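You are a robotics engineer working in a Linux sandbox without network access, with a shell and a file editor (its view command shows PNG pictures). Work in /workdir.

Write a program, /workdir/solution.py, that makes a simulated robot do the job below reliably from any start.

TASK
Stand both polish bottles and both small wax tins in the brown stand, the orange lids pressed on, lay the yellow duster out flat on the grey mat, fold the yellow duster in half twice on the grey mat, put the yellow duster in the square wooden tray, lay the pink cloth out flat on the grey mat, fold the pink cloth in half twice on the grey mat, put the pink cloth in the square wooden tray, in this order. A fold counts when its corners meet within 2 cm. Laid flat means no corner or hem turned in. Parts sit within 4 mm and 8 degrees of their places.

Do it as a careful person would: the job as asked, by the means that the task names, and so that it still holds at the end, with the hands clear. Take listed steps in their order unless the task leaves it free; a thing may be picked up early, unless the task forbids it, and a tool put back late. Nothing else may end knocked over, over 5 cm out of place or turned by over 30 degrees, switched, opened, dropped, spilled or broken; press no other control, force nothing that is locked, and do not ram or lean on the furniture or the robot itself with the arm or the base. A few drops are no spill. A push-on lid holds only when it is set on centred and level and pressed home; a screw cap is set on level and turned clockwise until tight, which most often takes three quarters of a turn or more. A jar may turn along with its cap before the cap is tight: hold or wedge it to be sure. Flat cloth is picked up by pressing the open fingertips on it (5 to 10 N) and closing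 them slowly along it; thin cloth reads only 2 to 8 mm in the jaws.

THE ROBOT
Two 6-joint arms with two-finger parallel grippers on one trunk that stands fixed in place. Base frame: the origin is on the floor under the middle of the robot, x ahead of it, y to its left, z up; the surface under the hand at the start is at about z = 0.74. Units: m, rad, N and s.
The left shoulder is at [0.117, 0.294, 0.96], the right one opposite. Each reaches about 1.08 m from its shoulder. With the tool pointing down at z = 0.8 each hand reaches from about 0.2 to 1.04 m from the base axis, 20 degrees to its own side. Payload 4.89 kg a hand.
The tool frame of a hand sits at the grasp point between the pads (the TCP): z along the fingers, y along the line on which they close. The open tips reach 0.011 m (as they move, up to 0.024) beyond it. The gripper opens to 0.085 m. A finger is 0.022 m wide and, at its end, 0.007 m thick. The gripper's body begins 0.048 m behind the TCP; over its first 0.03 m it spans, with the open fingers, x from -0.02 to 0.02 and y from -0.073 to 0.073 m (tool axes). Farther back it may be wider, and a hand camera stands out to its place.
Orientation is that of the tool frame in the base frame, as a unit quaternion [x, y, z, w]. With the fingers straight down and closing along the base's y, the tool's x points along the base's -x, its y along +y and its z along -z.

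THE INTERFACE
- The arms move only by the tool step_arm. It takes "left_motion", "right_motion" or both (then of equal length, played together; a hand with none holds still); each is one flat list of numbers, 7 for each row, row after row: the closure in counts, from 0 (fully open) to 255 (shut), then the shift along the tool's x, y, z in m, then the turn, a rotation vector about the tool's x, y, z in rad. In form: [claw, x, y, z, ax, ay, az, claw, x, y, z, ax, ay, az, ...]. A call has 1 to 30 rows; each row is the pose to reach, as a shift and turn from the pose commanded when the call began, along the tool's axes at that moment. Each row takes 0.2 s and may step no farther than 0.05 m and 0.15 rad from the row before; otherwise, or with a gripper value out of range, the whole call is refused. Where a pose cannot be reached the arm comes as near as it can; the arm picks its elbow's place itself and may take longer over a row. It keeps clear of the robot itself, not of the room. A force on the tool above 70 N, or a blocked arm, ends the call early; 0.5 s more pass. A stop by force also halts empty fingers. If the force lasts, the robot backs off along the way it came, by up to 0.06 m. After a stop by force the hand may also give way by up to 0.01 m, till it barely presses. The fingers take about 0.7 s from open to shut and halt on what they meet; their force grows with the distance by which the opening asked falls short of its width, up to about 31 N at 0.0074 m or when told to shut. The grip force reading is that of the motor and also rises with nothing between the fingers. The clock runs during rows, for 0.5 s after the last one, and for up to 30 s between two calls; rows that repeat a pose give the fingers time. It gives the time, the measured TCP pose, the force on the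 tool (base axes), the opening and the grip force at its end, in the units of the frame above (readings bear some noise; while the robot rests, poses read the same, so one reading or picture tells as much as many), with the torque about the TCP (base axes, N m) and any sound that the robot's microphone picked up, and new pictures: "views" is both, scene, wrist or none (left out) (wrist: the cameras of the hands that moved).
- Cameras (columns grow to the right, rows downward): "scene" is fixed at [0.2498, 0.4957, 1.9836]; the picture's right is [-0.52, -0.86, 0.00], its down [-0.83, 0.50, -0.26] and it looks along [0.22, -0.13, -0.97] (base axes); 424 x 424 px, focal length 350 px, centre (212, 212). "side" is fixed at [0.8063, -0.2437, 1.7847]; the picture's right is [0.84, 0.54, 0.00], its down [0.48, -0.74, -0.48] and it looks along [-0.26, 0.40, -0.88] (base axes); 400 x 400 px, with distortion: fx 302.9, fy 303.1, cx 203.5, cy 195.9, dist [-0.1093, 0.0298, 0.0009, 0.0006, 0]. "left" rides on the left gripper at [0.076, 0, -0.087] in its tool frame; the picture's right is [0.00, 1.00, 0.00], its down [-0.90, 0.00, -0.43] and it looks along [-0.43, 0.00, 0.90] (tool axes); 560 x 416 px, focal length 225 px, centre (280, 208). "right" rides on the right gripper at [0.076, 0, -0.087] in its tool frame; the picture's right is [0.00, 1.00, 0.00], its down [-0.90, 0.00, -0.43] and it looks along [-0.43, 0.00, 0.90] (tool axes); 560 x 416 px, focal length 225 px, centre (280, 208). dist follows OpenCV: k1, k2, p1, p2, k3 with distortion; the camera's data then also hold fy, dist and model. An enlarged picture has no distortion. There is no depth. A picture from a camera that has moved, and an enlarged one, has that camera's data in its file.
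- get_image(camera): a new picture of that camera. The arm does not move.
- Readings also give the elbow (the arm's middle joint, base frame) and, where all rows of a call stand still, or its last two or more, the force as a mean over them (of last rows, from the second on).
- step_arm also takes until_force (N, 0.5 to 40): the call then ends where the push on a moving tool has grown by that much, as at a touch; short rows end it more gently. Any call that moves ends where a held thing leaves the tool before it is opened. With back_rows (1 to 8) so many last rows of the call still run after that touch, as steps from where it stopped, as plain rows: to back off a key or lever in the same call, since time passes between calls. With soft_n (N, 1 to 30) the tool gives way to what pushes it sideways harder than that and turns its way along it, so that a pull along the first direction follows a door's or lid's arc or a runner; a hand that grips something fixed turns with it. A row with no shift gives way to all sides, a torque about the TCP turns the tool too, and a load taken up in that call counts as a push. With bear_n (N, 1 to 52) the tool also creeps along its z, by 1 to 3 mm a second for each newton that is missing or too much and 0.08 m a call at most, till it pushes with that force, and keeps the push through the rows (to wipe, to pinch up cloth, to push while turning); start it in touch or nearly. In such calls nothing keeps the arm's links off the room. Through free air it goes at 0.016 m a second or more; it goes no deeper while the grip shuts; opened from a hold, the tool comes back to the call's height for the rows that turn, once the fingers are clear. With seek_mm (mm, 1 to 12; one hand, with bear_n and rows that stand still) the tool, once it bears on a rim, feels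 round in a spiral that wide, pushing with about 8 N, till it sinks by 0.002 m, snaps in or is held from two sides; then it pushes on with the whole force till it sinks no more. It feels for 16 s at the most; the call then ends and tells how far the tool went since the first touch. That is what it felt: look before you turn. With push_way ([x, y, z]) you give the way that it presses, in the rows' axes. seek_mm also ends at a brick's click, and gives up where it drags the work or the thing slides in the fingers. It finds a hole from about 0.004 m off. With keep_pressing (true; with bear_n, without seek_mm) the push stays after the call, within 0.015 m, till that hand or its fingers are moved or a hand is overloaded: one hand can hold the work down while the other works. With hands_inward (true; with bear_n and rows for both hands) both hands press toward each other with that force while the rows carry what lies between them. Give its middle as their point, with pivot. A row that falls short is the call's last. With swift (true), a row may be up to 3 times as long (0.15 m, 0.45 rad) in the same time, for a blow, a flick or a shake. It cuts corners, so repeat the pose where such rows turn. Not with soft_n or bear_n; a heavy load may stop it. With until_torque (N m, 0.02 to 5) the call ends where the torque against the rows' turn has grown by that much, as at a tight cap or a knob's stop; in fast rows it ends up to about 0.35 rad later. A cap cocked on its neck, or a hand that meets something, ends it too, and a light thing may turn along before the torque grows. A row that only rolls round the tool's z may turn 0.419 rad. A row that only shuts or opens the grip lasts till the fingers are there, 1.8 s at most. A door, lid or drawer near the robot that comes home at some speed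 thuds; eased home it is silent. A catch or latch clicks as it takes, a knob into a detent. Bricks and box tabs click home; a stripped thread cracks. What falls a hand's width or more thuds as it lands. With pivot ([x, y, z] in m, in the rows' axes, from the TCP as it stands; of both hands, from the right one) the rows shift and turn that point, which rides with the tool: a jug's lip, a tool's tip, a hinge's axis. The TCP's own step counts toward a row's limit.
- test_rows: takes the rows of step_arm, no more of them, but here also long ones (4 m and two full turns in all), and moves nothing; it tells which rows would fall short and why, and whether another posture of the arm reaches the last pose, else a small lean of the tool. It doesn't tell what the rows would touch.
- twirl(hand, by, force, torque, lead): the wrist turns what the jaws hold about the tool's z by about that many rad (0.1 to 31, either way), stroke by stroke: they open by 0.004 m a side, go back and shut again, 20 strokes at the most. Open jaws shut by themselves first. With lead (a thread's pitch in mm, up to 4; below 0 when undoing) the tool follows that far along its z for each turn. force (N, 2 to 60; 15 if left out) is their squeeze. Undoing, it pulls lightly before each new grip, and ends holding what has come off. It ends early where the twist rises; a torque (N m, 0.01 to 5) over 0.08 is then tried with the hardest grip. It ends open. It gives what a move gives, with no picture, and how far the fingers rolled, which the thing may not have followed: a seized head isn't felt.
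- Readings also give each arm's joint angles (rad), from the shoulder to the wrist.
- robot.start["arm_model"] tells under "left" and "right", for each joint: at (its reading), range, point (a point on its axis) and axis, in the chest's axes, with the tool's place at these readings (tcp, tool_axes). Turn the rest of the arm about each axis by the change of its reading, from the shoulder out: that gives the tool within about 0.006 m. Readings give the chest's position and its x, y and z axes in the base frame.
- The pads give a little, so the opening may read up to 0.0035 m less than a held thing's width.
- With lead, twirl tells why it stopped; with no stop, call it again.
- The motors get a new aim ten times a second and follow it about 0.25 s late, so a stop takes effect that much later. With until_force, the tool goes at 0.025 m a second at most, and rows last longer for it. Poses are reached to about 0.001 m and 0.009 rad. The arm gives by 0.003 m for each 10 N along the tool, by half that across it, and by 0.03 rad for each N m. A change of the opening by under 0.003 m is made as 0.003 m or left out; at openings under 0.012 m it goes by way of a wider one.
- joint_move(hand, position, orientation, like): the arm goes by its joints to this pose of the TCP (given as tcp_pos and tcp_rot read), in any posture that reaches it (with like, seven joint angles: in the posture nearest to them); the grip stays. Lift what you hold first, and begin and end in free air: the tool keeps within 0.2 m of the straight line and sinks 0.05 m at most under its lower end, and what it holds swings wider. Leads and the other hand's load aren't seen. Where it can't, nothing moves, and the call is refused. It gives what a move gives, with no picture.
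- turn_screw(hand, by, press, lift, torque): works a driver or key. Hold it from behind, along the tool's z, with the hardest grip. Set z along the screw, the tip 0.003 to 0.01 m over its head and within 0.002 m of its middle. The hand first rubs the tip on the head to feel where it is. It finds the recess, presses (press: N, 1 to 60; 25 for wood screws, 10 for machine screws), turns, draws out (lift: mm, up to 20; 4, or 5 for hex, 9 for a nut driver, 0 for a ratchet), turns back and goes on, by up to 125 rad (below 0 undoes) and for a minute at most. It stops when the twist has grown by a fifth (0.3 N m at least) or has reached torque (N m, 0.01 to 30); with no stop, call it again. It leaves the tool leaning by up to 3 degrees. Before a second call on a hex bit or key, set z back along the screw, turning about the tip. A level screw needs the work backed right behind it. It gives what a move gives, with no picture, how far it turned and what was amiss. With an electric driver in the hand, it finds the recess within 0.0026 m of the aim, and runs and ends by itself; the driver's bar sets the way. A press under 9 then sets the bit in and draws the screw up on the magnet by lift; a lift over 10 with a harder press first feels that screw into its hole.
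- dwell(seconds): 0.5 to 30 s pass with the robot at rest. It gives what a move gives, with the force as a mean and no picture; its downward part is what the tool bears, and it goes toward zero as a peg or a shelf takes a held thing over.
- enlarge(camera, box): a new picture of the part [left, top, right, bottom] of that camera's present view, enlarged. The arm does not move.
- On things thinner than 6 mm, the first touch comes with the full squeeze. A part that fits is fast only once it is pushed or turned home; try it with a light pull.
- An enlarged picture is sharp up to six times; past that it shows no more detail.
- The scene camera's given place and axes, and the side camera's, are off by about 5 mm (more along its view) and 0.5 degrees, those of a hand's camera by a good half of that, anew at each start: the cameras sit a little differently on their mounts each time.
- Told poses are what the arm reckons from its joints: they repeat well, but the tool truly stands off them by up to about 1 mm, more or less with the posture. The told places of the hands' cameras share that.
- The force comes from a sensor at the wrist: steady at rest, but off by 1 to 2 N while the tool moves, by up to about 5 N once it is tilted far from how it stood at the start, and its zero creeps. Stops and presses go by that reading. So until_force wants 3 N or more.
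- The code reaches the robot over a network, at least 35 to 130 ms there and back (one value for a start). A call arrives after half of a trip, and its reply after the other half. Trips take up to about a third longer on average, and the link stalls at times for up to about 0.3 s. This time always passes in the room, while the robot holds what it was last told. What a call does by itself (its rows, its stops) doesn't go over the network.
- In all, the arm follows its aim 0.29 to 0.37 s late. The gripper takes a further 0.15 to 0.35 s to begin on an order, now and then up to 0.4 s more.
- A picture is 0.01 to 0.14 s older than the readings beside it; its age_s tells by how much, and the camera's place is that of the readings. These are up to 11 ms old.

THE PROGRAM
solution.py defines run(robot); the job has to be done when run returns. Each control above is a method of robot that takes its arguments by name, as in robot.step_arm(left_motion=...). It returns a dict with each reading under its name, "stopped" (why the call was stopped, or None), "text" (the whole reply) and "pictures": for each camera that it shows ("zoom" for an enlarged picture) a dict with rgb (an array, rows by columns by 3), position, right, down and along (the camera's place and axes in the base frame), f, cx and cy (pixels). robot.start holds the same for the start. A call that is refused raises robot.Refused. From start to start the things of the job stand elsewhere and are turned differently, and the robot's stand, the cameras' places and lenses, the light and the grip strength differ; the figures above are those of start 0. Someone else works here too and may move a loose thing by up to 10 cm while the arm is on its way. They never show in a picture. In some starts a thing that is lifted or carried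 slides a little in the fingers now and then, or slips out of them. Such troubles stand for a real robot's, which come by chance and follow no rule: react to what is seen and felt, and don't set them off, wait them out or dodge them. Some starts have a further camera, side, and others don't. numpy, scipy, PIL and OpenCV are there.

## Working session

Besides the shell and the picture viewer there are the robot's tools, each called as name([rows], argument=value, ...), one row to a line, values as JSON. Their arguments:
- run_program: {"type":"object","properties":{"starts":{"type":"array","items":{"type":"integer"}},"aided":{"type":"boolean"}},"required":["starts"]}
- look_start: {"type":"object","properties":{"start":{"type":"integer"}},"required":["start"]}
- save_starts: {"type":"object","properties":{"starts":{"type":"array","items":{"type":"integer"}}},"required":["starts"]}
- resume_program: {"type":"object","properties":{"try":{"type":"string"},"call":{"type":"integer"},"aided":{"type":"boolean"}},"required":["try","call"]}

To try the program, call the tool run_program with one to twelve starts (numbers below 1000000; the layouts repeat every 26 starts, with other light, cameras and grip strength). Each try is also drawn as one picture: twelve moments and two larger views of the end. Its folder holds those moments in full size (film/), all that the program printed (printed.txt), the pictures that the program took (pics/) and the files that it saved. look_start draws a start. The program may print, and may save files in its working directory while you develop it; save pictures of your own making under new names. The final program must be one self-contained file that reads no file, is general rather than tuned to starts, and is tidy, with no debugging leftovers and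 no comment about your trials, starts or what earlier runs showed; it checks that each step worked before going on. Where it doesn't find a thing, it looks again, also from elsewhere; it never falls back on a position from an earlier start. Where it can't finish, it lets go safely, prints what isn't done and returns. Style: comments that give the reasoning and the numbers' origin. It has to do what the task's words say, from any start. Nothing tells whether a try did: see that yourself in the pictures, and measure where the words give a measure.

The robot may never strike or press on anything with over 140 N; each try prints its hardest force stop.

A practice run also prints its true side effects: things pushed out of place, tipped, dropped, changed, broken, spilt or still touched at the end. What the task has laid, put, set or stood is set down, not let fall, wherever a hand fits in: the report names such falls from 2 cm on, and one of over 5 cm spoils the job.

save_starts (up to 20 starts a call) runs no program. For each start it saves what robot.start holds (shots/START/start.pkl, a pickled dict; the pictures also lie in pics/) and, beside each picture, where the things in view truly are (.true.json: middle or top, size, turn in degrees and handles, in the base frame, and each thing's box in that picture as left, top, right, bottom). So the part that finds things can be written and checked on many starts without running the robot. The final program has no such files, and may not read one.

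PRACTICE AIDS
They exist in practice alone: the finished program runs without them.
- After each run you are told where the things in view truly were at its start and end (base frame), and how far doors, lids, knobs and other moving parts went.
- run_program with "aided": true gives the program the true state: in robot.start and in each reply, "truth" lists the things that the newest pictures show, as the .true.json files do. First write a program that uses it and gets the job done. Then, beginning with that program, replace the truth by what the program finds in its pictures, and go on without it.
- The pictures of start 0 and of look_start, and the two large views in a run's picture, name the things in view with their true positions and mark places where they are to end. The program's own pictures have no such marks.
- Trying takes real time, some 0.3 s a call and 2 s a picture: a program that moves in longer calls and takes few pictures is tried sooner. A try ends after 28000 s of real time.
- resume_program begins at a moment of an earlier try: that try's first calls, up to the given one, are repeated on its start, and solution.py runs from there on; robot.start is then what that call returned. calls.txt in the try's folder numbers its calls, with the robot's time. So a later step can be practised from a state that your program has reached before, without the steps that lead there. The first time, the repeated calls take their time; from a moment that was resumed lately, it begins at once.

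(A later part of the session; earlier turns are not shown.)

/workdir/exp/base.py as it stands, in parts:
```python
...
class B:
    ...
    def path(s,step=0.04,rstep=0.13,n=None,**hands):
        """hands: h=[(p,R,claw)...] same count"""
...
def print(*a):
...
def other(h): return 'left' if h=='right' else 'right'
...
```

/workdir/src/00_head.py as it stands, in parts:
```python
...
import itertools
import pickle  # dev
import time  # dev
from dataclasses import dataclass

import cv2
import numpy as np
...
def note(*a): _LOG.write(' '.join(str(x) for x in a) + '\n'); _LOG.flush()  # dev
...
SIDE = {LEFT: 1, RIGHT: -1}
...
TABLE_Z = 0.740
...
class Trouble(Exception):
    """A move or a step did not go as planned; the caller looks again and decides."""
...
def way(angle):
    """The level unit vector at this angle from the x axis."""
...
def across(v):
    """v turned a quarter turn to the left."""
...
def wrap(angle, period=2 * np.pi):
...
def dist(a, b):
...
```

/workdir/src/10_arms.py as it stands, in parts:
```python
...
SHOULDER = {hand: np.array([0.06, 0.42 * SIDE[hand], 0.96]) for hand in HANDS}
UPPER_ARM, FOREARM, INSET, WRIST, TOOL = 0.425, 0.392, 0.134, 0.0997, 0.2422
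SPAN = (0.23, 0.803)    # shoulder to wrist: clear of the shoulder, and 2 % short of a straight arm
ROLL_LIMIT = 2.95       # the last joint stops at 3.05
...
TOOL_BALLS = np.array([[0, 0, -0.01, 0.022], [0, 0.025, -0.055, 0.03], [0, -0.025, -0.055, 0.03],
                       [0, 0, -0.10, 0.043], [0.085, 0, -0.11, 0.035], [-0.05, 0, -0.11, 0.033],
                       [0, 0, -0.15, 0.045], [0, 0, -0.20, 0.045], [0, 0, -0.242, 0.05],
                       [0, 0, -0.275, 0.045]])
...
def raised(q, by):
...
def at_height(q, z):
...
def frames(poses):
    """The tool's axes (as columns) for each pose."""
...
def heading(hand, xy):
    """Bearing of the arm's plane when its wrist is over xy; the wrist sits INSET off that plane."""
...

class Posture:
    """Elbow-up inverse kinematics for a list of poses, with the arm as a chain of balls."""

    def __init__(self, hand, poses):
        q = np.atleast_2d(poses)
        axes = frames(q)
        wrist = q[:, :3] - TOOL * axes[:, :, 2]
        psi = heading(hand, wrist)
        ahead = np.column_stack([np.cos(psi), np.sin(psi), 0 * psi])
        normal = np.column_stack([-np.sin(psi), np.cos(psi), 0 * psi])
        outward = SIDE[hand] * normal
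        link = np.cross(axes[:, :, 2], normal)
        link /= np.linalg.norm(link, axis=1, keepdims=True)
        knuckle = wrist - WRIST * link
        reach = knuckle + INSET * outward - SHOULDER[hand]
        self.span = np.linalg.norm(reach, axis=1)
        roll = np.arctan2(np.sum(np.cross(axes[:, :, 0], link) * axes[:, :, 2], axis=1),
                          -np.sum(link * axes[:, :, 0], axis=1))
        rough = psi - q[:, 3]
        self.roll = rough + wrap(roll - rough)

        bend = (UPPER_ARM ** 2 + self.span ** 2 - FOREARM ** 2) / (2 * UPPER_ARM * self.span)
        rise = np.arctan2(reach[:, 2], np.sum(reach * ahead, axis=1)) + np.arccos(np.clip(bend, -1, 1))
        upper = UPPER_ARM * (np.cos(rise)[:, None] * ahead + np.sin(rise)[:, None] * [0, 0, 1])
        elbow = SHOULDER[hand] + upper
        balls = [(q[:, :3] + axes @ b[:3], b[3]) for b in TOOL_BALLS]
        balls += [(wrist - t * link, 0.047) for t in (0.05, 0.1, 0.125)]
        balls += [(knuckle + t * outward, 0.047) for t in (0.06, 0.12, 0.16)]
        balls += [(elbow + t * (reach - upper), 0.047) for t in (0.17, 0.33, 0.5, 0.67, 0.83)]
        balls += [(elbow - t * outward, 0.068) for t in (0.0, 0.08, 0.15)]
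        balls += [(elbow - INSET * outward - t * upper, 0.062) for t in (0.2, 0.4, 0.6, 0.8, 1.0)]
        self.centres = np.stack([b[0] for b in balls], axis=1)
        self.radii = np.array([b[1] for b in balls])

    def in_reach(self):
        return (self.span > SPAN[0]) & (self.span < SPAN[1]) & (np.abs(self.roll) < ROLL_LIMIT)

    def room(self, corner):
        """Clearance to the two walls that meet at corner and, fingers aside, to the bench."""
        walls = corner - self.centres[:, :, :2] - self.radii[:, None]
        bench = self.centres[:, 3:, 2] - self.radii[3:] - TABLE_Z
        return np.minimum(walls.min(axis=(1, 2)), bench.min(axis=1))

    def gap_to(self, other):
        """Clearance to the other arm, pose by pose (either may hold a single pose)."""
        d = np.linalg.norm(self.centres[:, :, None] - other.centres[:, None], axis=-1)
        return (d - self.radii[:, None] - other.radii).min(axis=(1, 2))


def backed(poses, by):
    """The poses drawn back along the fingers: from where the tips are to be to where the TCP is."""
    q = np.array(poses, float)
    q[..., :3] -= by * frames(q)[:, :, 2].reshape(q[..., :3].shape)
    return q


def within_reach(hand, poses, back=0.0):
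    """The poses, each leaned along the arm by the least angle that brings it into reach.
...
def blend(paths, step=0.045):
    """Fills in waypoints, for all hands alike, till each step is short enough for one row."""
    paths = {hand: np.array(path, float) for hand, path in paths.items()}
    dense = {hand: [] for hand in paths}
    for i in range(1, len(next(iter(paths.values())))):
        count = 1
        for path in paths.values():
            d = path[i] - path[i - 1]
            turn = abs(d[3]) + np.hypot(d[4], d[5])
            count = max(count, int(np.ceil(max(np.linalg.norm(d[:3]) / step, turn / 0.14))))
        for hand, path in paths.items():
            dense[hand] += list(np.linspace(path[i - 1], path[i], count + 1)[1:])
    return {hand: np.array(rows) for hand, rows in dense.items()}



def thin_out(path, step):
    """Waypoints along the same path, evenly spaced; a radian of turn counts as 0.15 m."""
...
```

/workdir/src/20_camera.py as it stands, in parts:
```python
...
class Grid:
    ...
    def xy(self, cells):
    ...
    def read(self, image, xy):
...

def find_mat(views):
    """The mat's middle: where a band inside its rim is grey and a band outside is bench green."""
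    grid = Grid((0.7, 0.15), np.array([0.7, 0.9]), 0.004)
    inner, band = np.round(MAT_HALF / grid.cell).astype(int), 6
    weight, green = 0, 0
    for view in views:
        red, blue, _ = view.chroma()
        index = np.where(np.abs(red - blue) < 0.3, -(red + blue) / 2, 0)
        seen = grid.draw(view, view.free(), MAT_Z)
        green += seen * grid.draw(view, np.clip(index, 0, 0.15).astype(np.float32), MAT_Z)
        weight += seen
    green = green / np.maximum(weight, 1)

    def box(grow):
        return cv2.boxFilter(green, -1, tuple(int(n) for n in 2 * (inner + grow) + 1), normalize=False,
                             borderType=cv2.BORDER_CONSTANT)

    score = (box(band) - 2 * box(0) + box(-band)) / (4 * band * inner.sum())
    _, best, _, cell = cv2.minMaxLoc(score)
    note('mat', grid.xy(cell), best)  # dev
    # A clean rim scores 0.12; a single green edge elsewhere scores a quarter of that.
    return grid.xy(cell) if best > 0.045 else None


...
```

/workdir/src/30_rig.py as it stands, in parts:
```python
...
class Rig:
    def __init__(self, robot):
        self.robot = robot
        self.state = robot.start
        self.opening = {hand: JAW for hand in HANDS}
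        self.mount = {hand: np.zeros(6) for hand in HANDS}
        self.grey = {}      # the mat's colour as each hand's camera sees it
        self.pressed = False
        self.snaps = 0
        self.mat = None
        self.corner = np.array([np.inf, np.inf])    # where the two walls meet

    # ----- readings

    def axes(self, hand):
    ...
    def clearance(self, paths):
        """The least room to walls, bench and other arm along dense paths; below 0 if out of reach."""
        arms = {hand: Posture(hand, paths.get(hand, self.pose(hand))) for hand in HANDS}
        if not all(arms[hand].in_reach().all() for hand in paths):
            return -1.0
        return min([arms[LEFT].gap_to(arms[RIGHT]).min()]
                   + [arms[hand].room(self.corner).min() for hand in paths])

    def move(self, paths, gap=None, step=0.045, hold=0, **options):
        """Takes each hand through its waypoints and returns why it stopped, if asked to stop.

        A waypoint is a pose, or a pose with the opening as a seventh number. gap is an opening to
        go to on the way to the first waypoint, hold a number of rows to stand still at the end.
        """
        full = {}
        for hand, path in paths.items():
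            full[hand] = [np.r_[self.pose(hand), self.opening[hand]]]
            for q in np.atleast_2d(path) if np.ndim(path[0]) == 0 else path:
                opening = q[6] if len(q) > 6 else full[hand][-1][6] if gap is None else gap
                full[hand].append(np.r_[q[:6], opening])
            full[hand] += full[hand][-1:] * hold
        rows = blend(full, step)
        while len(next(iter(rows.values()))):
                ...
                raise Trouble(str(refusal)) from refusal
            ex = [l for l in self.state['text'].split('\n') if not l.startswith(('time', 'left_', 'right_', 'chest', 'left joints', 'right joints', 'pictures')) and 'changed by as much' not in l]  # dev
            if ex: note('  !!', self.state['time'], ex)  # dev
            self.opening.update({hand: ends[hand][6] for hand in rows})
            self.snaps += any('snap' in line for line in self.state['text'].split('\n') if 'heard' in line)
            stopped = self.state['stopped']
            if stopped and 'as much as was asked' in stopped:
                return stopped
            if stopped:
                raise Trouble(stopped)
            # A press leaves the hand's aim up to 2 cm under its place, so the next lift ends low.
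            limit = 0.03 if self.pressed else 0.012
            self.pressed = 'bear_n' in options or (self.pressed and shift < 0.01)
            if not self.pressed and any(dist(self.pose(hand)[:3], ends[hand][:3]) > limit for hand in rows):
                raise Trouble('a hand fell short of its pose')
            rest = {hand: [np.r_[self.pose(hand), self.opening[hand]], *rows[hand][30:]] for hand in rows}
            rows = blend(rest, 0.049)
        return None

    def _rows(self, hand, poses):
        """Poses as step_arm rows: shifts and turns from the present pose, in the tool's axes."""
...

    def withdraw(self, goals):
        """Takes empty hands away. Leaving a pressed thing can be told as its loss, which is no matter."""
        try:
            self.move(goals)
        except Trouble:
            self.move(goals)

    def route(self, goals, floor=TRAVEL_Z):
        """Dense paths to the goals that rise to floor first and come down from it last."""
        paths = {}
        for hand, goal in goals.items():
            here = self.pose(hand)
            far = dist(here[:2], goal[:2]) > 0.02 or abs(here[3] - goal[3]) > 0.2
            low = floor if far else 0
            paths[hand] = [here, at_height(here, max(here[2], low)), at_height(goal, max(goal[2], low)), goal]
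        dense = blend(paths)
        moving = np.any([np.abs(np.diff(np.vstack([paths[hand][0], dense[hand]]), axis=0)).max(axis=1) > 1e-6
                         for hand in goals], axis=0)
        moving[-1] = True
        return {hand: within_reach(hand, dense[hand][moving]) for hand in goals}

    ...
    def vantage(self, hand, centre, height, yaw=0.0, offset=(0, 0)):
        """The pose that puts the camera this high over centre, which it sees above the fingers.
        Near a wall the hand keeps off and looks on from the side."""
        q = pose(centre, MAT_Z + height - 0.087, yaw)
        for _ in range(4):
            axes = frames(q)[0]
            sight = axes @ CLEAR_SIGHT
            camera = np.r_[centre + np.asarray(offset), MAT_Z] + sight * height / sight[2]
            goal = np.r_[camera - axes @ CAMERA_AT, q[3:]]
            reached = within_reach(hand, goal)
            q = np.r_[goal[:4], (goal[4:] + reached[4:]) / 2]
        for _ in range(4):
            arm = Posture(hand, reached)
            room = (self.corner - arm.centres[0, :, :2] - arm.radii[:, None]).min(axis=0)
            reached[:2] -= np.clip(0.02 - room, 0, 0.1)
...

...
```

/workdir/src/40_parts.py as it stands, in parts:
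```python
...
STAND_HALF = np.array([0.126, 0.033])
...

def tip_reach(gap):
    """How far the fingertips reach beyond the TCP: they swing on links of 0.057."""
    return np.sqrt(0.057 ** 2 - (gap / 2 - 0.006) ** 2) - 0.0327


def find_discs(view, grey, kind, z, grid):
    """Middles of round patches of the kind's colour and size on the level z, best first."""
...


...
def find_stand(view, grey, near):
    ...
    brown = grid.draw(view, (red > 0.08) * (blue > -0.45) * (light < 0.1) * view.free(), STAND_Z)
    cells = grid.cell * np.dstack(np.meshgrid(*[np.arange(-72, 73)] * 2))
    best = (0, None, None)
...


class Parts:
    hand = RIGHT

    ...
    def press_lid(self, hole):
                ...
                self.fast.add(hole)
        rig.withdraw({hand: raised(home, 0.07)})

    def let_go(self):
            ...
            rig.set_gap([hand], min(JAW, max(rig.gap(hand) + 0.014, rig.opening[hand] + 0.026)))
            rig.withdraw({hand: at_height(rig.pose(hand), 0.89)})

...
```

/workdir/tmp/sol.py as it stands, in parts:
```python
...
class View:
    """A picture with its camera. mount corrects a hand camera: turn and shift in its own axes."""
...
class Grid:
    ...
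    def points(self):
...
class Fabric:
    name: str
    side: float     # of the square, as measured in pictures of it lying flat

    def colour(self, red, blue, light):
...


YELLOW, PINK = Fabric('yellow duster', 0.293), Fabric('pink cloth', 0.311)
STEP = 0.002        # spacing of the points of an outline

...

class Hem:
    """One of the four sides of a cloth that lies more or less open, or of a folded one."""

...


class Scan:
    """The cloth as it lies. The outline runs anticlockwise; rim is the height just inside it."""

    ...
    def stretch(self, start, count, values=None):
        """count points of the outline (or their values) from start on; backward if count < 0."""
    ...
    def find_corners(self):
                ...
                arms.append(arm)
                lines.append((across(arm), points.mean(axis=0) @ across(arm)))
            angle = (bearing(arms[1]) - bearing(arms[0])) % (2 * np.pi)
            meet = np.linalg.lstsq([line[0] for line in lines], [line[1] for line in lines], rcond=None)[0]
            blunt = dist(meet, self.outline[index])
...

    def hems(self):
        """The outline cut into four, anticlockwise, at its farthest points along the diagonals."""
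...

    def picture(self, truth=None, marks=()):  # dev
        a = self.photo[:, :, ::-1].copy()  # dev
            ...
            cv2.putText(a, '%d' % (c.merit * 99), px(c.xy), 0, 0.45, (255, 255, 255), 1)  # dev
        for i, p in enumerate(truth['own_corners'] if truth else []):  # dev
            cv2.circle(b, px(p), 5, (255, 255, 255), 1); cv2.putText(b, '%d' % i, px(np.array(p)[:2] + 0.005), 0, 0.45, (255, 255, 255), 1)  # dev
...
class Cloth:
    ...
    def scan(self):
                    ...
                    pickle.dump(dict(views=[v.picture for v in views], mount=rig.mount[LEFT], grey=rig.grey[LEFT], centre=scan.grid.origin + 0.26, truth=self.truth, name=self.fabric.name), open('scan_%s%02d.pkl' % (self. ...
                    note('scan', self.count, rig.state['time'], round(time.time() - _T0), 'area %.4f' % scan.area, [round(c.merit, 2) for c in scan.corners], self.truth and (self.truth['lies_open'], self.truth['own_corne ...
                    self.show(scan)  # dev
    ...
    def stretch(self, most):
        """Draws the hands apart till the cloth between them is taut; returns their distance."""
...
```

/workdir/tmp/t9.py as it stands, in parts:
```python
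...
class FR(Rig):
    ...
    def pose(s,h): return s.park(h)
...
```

View /workdir/tmp/m.png

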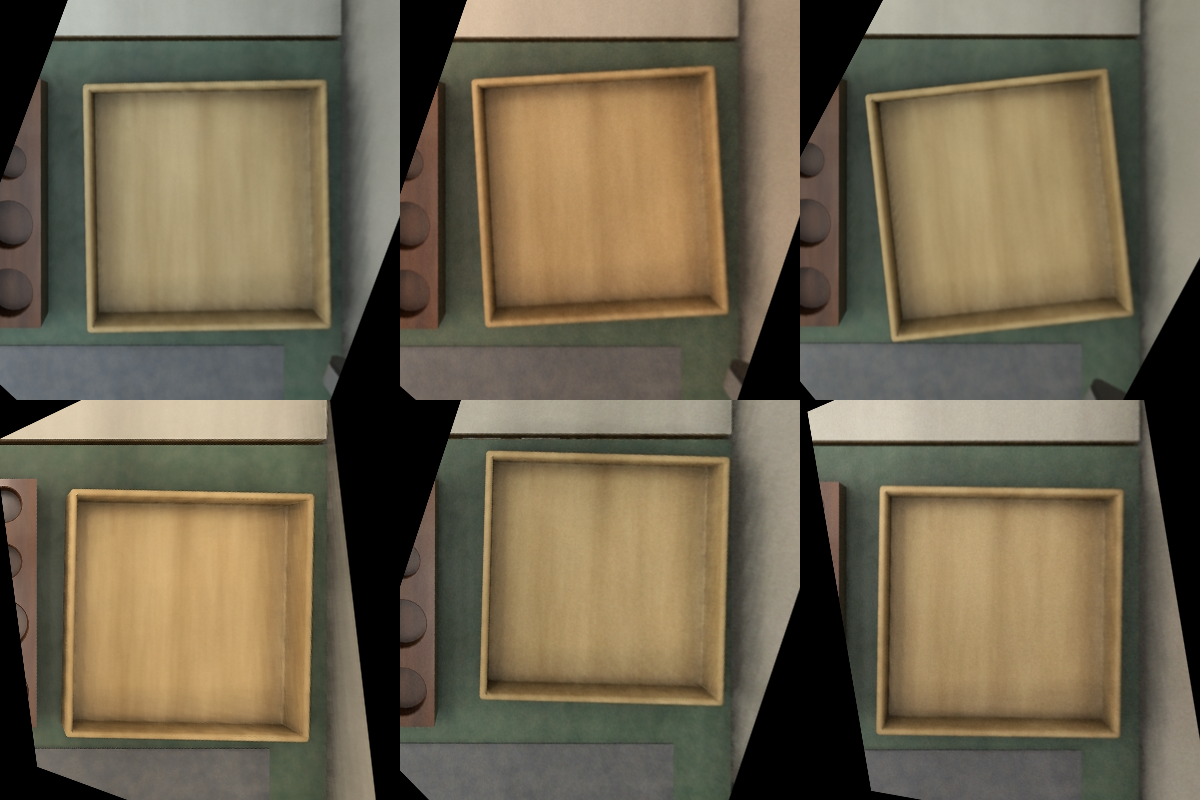

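```bash
cd /workdir && mkdir -p old && cp -r src old/src_0745 && python3 - <<'E'
import re
p='src/00_head.py'; s=open(p).read()
s=s.replace("import pickle  # dev\n","import pickle  # dev\nimport re\n")
s=s.replace("from dataclasses import dataclass\n","from dataclasses import dataclass\nfrom functools import cached_property\n")
open(p,'w').write(s)

p='src/10_arms.py'; s=open(p).read()
a=s.index("class Posture:"); b=s.index("    def gap_to(self")
s=s[:a]+'''class Posture:
    """Elbow-up inverse kinematics for a list of poses, with the arm as a chain of balls."""
    RADII = np.r_[TOOL_BALLS[:, 3], [0.047] * 11, [0.068] * 3, [0.062] * 5]

    def __init__(self, hand, poses):
        self.shoulder = SHOULDER[hand]
        self.q = q = np.atleast_2d(poses)
        self.axes = axes = frames(q)
        self.wrist = q[:, :3] - TOOL * axes[:, :, 2]
        psi = heading(hand, self.wrist)
        self.ahead = np.column_stack([np.cos(psi), np.sin(psi), 0 * psi])
        normal = np.column_stack([-np.sin(psi), np.cos(psi), 0 * psi])
        self.outward = SIDE[hand] * normal
        link = np.cross(axes[:, :, 2], normal)
        self.link = link / np.linalg.norm(link, axis=1, keepdims=True)
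        self.reach = self.wrist - WRIST * self.link + INSET * self.outward - self.shoulder
        self.span = np.linalg.norm(self.reach, axis=1)
        self.rough_roll = psi - q[:, 3]

    @cached_property
    def roll(self):
        x, z = self.axes[:, :, 0], self.axes[:, :, 2]
        roll = np.arctan2(np.sum(np.cross(x, self.link) * z, axis=1), -np.sum(self.link * x, axis=1))
        return self.rough_roll + wrap(roll - self.rough_roll)

    @cached_property
    def centres(self):
        """Of the balls: tool, two wrist links, forearm, elbow and upper arm."""
        bend = (UPPER_ARM ** 2 + self.span ** 2 - FOREARM ** 2) / (2 * UPPER_ARM * self.span)
        rise = np.arctan2(self.reach[:, 2], np.sum(self.reach * self.ahead, axis=1)) + np.arccos(np.clip(bend, -1, 1))
        upper = UPPER_ARM * (np.cos(rise)[:, None] * self.ahead + np.sin(rise)[:, None] * [0, 0, 1])
        elbow = self.shoulder + upper
        balls = [self.q[:, :3] + self.axes @ ball[:3] for ball in TOOL_BALLS]
        balls += [self.wrist - t * self.link for t in (0.05, 0.1, 0.125)]
        balls += [self.wrist - WRIST * self.link + t * self.outward for t in (0.06, 0.12, 0.16)]
        balls += [elbow + t * (self.reach - upper) for t in (0.17, 0.33, 0.5, 0.67, 0.83)]
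        balls += [elbow - t * self.outward for t in (0.0, 0.08, 0.15)]
        balls += [elbow - INSET * self.outward - t * upper for t in (0.2, 0.4, 0.6, 0.8, 1.0)]
        return np.stack(balls, axis=1)

    def in_reach(self):
        return (self.span > SPAN[0]) & (self.span < SPAN[1]) & (np.abs(self.roll) < ROLL_LIMIT)

    def room(self, corner, boxes=()):
        """Clearance to the two walls that meet at corner, to boxes and, fingers aside, to the bench."""
        gaps = [(corner - self.centres[:, :, :2]).min(axis=2) - self.RADII,
                self.centres[:, 3:, 2] - self.RADII[3:] - TABLE_Z]
        for low, high in boxes:
            outside = np.maximum(np.maximum(low - self.centres, self.centres - high), 0)
            gaps.append(np.linalg.norm(outside, axis=2) - self.RADII)
        return np.hstack(gaps).min(axis=1)

'''+s[b:]
s=s.replace("(d - self.radii[:, None] - other.radii)","(d - self.RADII[:, None] - self.RADII)")
s=s.replace('''def backed(poses, by):''','''def tip_reach(gap):
    """How far the fingertips reach beyond the TCP: they swing on links of 0.057."""
    return np.sqrt(0.057 ** 2 - (gap / 2 - 0.006) ** 2) - 0.0327


def backed(poses, by):''')
s=s.replace("dense.items()}\n\n\n\n","dense.items()}\n\n\n")
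open(p,'w').write(s)

p='src/20_camera.py'; s=open(p).read()
s=s.replace('''def find_mat(views):''','''def find_box(grid, patch, half, band):
    """The middle and the long axis (within 30 degrees of y) of the rectangle that has the patch
    in a band inside its edge and none in a band outside; None if even the best fits poorly."""
    n = int((np.hypot(*half) + 1.5 * band) / grid.cell)
    cells = grid.cell * np.dstack(np.meshgrid(*[np.arange(-n, n + 1)] * 2))
    best = (0, None, None)
    for angle in np.pi / 2 + np.radians(np.arange(-30, 31, 1.5)):
        out = (np.abs(cells @ np.array([way(angle), across(way(angle))]).T) - half).max(axis=2)
        inside, ring = (out < 0) & (out > -band), (out > 0) & (out < band)
        _, score, _, cell = cv2.minMaxLoc(cv2.filter2D(patch, -1, inside / inside.sum() - ring / ring.sum()))
        best = max(best, (score, grid.xy(cell), way(angle)), key=lambda b: b[0])
    note('box', best)  # dev
    return best[1:] if best[0] > 0.4 else None


def find_mat(views):''')
s="\n"+s
open(p,'w').write(s)

p='src/40_parts.py'; s=open(p).read()
a=s.index("def tip_reach(gap):"); b=s.index("def find_discs(")
s=s[:a]+s[b:]
a=s.index("    cells = grid.cell * np.dstack(np.meshgrid(*[np.arange(-72, 73)] * 2))"); b=s.index("class Parts:")
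s=s[:a]+"    return find_box(grid, brown, STAND_HALF, 0.01)\n\n\n"+s[b:]
s=s.replace("rig.withdraw({hand: raised(home, 0.07)})","rig.withdraw([hand], 0.07)").replace("rig.withdraw({hand: at_height(rig.pose(hand), 0.89)})","rig.withdraw([hand], 0.89 - rig.pose(hand)[2])")
open(p,'w').write(s)

p='src/30_rig.py'; s=open(p).read()
s=s.replace("        self.corner = np.array([np.inf, np.inf])    # where the two walls meet\n","        self.corner = np.array([np.inf, np.inf])    # where the two walls meet\n        self.boxes = {}     # things to keep clear of, each as its lowest and its highest corner\n")
s=s.replace("arms[hand].room(self.corner).min()","arms[hand].room(self.corner, self.boxes.values()).min()")
s=s.replace("arm.radii[:, None]","arm.RADII[:, None]")
s=s.replace("def move(self, paths, gap=None, step=0.045, hold=0, **options):","def move(self, paths, gap=None, step=0.045, hold=0, despite_loss=False, **options):")
s=s.replace('''go to on the way to the first waypoint, hold a number of rows to stand still at the end.
''','''go to on the way to the first waypoint, hold a number of rows to stand still at the end.
        With despite_loss the move goes on to its end even if a held thing leaves the fingers.
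''')
a=s.index("            if stopped:\n                raise Trouble(stopped)"); b=s.index("        return None\n\n    def _rows")
s=s[:a]+'''            lost = stopped and despite_loss and re.search(r'row (\\d+).*left the tool', stopped)
            if stopped and not lost:
                raise Trouble(stopped)
            # A press leaves the hand's aim up to 2 cm under its place, so the next lift ends low.
            limit = 0.03 if self.pressed else 0.012
            self.pressed = 'bear_n' in options or (self.pressed and shift < 0.01)
            if not (self.pressed or lost) and any(dist(self.pose(hand)[:3], ends[hand][:3]) > limit for hand in rows):
                raise Trouble('a hand fell short of its pose')
            done = int(lost[1]) - 1 if lost else 30
            rows = blend({hand: [np.r_[self.pose(hand), self.opening[hand]], *rows[hand][done:]] for hand in rows}, 0.049)
'''+s[b:]
a=s.index("    def withdraw(self"); b=s.index("    def route(self")
s=s[:a]+'''    def withdraw(self, hands, by):
        """Takes empty hands straight up. Leaving a pressed thing can be told as its loss, which is no matter."""
        self.move({hand: within_reach(hand, [raised(self.pose(hand), z) for z in (by / 2, by)]) for hand in hands},
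                  despite_loss=True)

    def keep_clear_of(self, name, middle, along, half, top):
        """Notes a box on the bench, with 15 mm to spare for the open fingers."""
        extent = np.abs(along) * half[0] + np.abs(across(along)) * half[1] + 0.015
        self.boxes[name] = (np.r_[middle - extent, 0], np.r_[middle + extent, top + 0.015])

'''+s[b:]
open(p,'w').write(s)
E
grep -n "radii" src/*.py | head; sed -n 1,30p tmp/t9.py
```

```text
src/40_parts.py:59:        radii = radius + np.arange(-reach, reach, 0.0001)
src/40_parts.py:60:        points = centre + rays[:, None] * radii[:, None]
import sys,pickle,time,glob; sys.path.insert(0,'tmp')
from sol import *
from mont import mont
from summ import things
class FR(Rig):
    def __init__(s,mat): s.mat=mat; s.corner=mat+WALLS
    def pose(s,h): return s.park(h)
out=[]
for f in ['013_start0/scan_p04','013_start1/scan_p05','013_start2/scan_y03','013_start19/scan_y06']:
    d=pickle.load(open(f'runs/{f}.pkl','rb')); fab=YELLOW if d['name'][0]=='y' else PINK
    sc=Scan([View(p,d['mount']) for p in d['views']],d['grey'],fab,d['centre'],0.26)
    print([(round(x.length, 3), round(x.bow, 3), round(np.percentile(x.rim, 92), 4), np.round(x.merits, 1)) for x in sc.hems()])
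    out.append(sc.picture()[:520])
cv2.imwrite('tmp/m.png',mont(out,4))
for s in (0,2,4,6,7,19):
    mat=np.array([k[1] for k in things(s) if k[0]=='grey mat'][0][:2]); c=X(FR(mat),PINK); S=0.311; o=c.site
    T=time.time()
    res=[]
    for k in range(4):
        inw=way(k*np.pi/2); al=-across(inw); m=o-inw*S/2
        for flip in (0,1):
            p=c.plan_pair(hem_grip(m-al*S/2,inw,-1),hem_grip(m+al*S/2,inw,1),True,flip); res.append(p and (round(p.turn,1),round(p.pull[0]),p.apart))
    print(s,o,res,time.time()-T)
    g=[Grip(o+[0,d*0.14],0) for d in (1,-1)]; cen=o-[0.02,0]
    p=c.plan_hang(g,S/2,0.28,[(0,p,cen+0.05*p) for p in (way(0),way(np.pi))]); print('  f1',p and (p.pull,p.apart))
    g=[Grip(cen+[d*0.06,0],np.pi/2) for d in (1,-1)]
    p=c.plan_hang(g,S/2,0.12,[(wrap(bearing(p)+np.pi/2,np.pi),p,o+0.05*p) for p in (way(np.pi / 2), way(-np.pi / 2), way(0), way(np.pi))]); print('  f2',p)
```

```bash
cd /workdir && python3 - <<'E'
p='src/50_scan.py'; s=open(p).read()
s=s.replace("    side: float     # of the square, as measured in pictures of it lying flat\n","")
s=s.replace("YELLOW, PINK = Fabric('yellow duster', 0.293), Fabric('pink cloth', 0.311)\n","YELLOW, PINK = Fabric('yellow duster'), Fabric('pink cloth')\nSHORT, LONG = 0.288, 0.311      # the sides of either cloth, measured in pictures of it lying flat\n")
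a=s.index("class Hem:"); b=s.index("class Scan:")
s=s[:a]+'''def crossing(a, b):
    """Where two lines meet, each given as a point and a direction."""
    normals = np.array([across(a[1]), across(b[1])])
    return np.linalg.lstsq(normals, [normals[0] @ a[0], normals[1] @ b[0]], rcond=None)[0]


class Hem:
    """One of the four sides of a cloth that lies more or less open, or of a folded one."""

    def __init__(self, points, rim):
        self.points, self.rim = points, rim
        core = np.float32(points[len(points) // 8:-(len(points) // 8)] * 1000)
        line = cv2.fitLine(core, cv2.DIST_L1, 0, 0.01, 0.01).ravel().astype(float)
        self.along = line[:2] * np.sign(line[:2] @ (points[-1] - points[0]))
        self.inward = across(self.along)
        self.line = (line[2:] / 1000, self.along)

    def join(self, before, after):
        """Its ends are where its line meets those of its neighbours."""
        self.ends = np.array([crossing(before.line, self.line), crossing(self.line, after.line)])
        self.length = dist(*self.ends)
        self.middle = self.ends.mean(axis=0)

    def at(self, run):
        """The point of the outline that far along from the first end."""
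        return self.points[np.argmin(np.abs((self.points - self.ends[0]) @ self.along - run))]


'''+s[b:]
s=s.replace("""                lines.append((across(arm), points.mean(axis=0) @ across(arm)))""","""                lines.append((points.mean(axis=0), arm))""")
s=s.replace("""            meet = np.linalg.lstsq([line[0] for line in lines], [line[1] for line in lines], rcond=None)[0]""","""            meet = crossing(*lines)""")
a=s.index("    def hems(self):"); b=s.index("    def picture(self")
s=s[:a]+'''    @cached_property
    def hems(self):
        """The outline cut into four, anticlockwise, at its farthest points along the diagonals."""
        tilt = np.radians(cv2.minAreaRect(np.float32(self.outline * 1000))[2])
        cuts = [int(np.argmax(self.outline @ way(tilt + (k + 0.5) * np.pi / 2))) for k in range(4)]
        counts = np.maximum((np.roll(cuts, -1) - cuts) % len(self.outline), 12) + 1
        hems = [Hem(self.stretch(cut, n), self.stretch(cut, n, self.rim)) for cut, n in zip(cuts, counts)]
        for k, hem in enumerate(hems):
            hem.join(hems[k - 1], hems[(k + 1) % 4])
        return hems

    def lack(self, corner):
        """How far the outline stays from a point where there should be a corner."""
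        return np.linalg.norm(self.outline - corner, axis=1).min()

    def peak(self, near, radius):
        """The cloth's greatest height round a point, bar the highest tenth, which may be noise."""
        inside = self.mask & (np.linalg.norm(self.grid.points() - near, axis=2) < radius) & (self.trust > 0.3)
        return np.percentile(self.height[inside], 90) if inside.any() else 0.0

'''+s[b:]
s=s.replace("    def picture(self, truth=None, marks=()):  # dev","    def picture(self, truth=None, marks=()):  # dev")
open(p,'w').write(s)
E
cat src/[0-5]*.py > tmp/sol.py
cat > tmp/t11.py <<'E'
import sys,pickle,time,glob; sys.path.insert(0,'tmp')
from sol import *
rows=[]
for f in sorted(glob.glob('runs/01[34]_*/scan_*.pkl')):
    d=pickle.load(open(f,'rb')); t=d['truth']
    if not t or t['lies_open']<0.93: continue
    fab=YELLOW if d['name'][0]=='y' else PINK
    T=time.time()
    sc=Scan([View(p,d['mount']) for p in d['views']],d['grey'],fab,d['centre'],0.26)
    H=sc.hems; tc=np.array(t['own_corners'])
    cs=[h.ends[0] for h in H]; near=[tc[np.argmin(np.linalg.norm(tc[:,:2]-c,axis=1))] for c in cs]
    mm=lambda a:' '.join('%3.0f'%(x*1000) for x in a)
    inner=cv2.erode(sc.mask.astype('u1'),np.ones((9,9)))>0
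    rows.append((t['lies_open'],'%-22s %.2f A%.0f len %s |lack %s |peak %s |true d %s z %s |rim %s |dent %s |top %.0f/%.0f'%(f[5:-4].replace('start','').replace('scan_',''),t['lies_open'],sc.area*1e4,mm(h.length for h in H),mm(sc.lack(c) for c in cs),mm(sc.peak(c,0.035) for c in cs),mm(dist(c,n[:2]) for c,n in zip(cs,near)),mm(n[2]-0.743 for n in near),mm(np.percentile(h.rim,90) for h in H),mm(((h.points-h.ends[0])@h.inward).max() for h in H),np.percentile(sc.height[inner],99.5)*1000,(t['top_z']-0.742)*1000)))
print(time.time()-T)
for r in sorted(rows)[::-1]: print(r[1])
E
python3 tmp/t11.py
```

```text
0.5044424533843994
014_7/y12              1.00 A911 len 289 315 291 314 |lack   7  13   2   2 |peak   7   7   5   6 |true d   3  11   3   2 z   0  19   0   0 |rim   7   5   5   5 |dent   8  10   1   6 |top 10/20
014_18/y08             1.00 A916 len 309 292 315 296 |lack   8   8   2   4 |peak   9  14   7   7 |true d   6   4   3   3 z   1  10   4   2 |rim   8   5   5   5 |dent   8   6   3   2 |top 8/15
014_23/y06             0.99 A911 len 289 313 294 312 |lack  10   3   5   3 |peak   8   8  20  10 |true d   8   2   5   2 z   0   0   0   0 |rim   7   4   9   6 |dent   7   4   2   7 |top 17/10
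014_7/y08              0.98 A917 len 295 314 294 311 |lack   6  13   3   8 |peak   7   9   4  10 |true d   2  11   2   2 z   0  19   0   0 |rim   6   5   5   8 |dent   9  10   4   7 |top 7/20
014_23/y09             0.98 A909 len 295 311 297 308 |lack  28   4  15   3 |peak  12   8  16  13 |true d  44   3  23   2 z   6   2   0   0 |rim   8   6  11  11 |dent   4   3  16  37 |top 15/12
014_23/y07             0.98 A914 len 293 312 292 312 |lack  12   3  16   1 |peak   7   5  19  12 |true d  21   4  21   3 z   0   0   0   0 |rim   4   4  11   8 |dent   3   4  17  12 |top 20/11
014_18/y07             0.98 A911 len 292 310 294 314 |lack   3  11   8   4 |peak   5  13  14   9 |true d   1   6   3   4 z   2   2  10   4 |rim   4  11   6   7 |dent   4  10   7   5 |top 9/15
014_7/y07              0.97 A895 len 289 317 291 307 |lack  11  13   5  15 |peak  15  10   4  17 |true d   6  12   3  11 z   0  19   0   0 |rim   6   5   6  12 |dent   6  13   4  14 |top 11/20
014_3/p09              0.97 A900 len 298 312 278 318 |lack  10  10   3   5 |peak   8   6  11   3 |true d   8  11  16   3 z   0   0   2   0 |rim   7  18   7   6 |dent  10  11   6   5 |top 19/18
014_9/p10              0.96 A893 len 316 298 313 279 |lack   4  20   7  12 |peak   9  11   7  16 |true d   9  30   8  22 z   0   0  11   3 |rim  11   5  12   8 |dent  18   8  11  12 |top 14/16
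014_23/y08             0.96 A888 len 284 310 295 309 |lack  30   4  16   3 |peak  11   8  15  10 |true d  47   6  22   1 z   5   5   0   0 |rim   7   5   9  10 |dent   4   4  16  38 |top 20/11
014_18/y05             0.96 A883 len 320 299 282 298 |lack   8  10  18   5 |peak   8   7  25   7 |true d   7   9  38   4 z   0   1   0   4 |rim   7  15  18   5 |dent   9  18  22   8 |top 26/29
014_9/p08              0.95 A890 len 290 308 290 312 |lack  18   4  14   3 |peak  11   9  10   9 |true d  28   4  20   1 z   0  11   0   0 |rim   7   9   8  11 |dent   6  16   9  18 |top 11/15
014_7/y11              0.95 A874 len 315 294 302 277 |lack  14   3   7  11 |peak  11   5  11  10 |true d  12   1   5  12 z  19   0   0   0 |rim   5   6   5  12 |dent  11   2  12   9 |top 17/20
014_7/y10              0.95 A879 len 303 291 298 293 |lack  14   4   7   4 |peak  10   6  12   5 |true d  13   7   6   1 z  19   0   0   0 |rim   5   8   5   6 |dent  10   1   8  10 |top 15/20
014_7/y09              0.95 A875 len 294 295 289 305 |lack   6  14   2  12 |peak   7  10   7   6 |true d   2  13   7  12 z   0  19   0   0 |rim   6   5   5   6 |dent   8  11   1  13 |top 14/20
014_3/p08              0.95 A884 len 283 303 303 311 |lack   1   5  12  13 |peak   4   2  10   7 |true d   6   5  12  11 z   3   0   0   0 |rim   7   6  12   4 |dent   6  16  11  12 |top 13/16
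014_27/p07             0.95 A905 len 313 286 316 291 |lack   3  13   4   6 |peak  12  12   9   9 |true d   4  14   2   6 z   8   1   0   0 |rim  10   7   8   8 |dent  13   6   3   7 |top 19/16
014_12/p08             0.95 A882 len 316 295 298 296 |lack  31   8   9  20 |peak  25   5   8  18 |true d  31   9  10  35 z  25   0  13   0 |rim   7   4  13  17 |dent  20   9   4  21 |top 18/26
014_9/p07              0.94 A886 len 291 309 286 311 |lack  18   5   8   3 |peak  11   9   7   9 |true d  28   6  15   2 z   0  11   0   0 |rim   6  10   7  11 |dent   7  11   9  16 |top 12/15
014_23/y05             0.94 A876 len 279 305 289 318 |lack  13  11   7   4 |peak  17   8  15   7 |true d  10  15   6   2 z   0   0   0   0 |rim  11   5   7   9 |dent  10  14   3   8 |top 17/15
014_23/y04             0.94 A863 len 309 285 313 278 |lack   3   2   2  32 |peak   6   3  13   3 |true d   7   1   2  45 z   2   0   0   0 |rim   3   4  13  16 |dent   4   3  28  21 |top 29/16
014_12/p07             0.94 A889 len 286 324 294 306 |lack  25  31   4  10 |peak  18  26   3   7 |true d  53  32   3  10 z   0  25   0   1 |rim  20   5   6   7 |dent  28  19   7  10 |top 20/26
013_1/p05              0.94 A888 len 295 310 290 289 |lack   2   6   1   2 |peak   9   9   3   9 |true d  24   5   3   2 z   0   0   0   6 |rim  12   3   5   7 |dent   5   3   2   8 |top 12/16
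014_9/p11              0.93 A866 len 278 298 316 291 |lack   4   4   9  12 |peak   8  18   5  15 |true d   6  27   9  20 z   0   3   0   2 |rim   7  18  10   8 |dent   6  10  13  11 |top 20/22
014_33/y12             0.93 A857 len 275 301 285 313 |lack   8   1  11   5 |peak  18  15  12  14 |true d   6   4  11   4 z   8   0   0   1 |rim  12  12  12  13 |dent   5  11   4   8 |top 19/18
014_3/p07              0.93 A872 len 284 305 298 312 |lack   2  19  17  12 |peak   4  20   9   6 |true d   4  30  17  11 z   3   0   0   0 |rim  14  13  13   4 |dent   6  19  16  11 |top 18/20
014_18/y06             0.93 A855 len 298 268 292 314 |lack   8   2   3   3 |peak   5  22   8   7 |true d   6  30   2   2 z   1   0   1   6 |rim  27   6   6   4 |dent  12  14   4   5 |top 27/28
```

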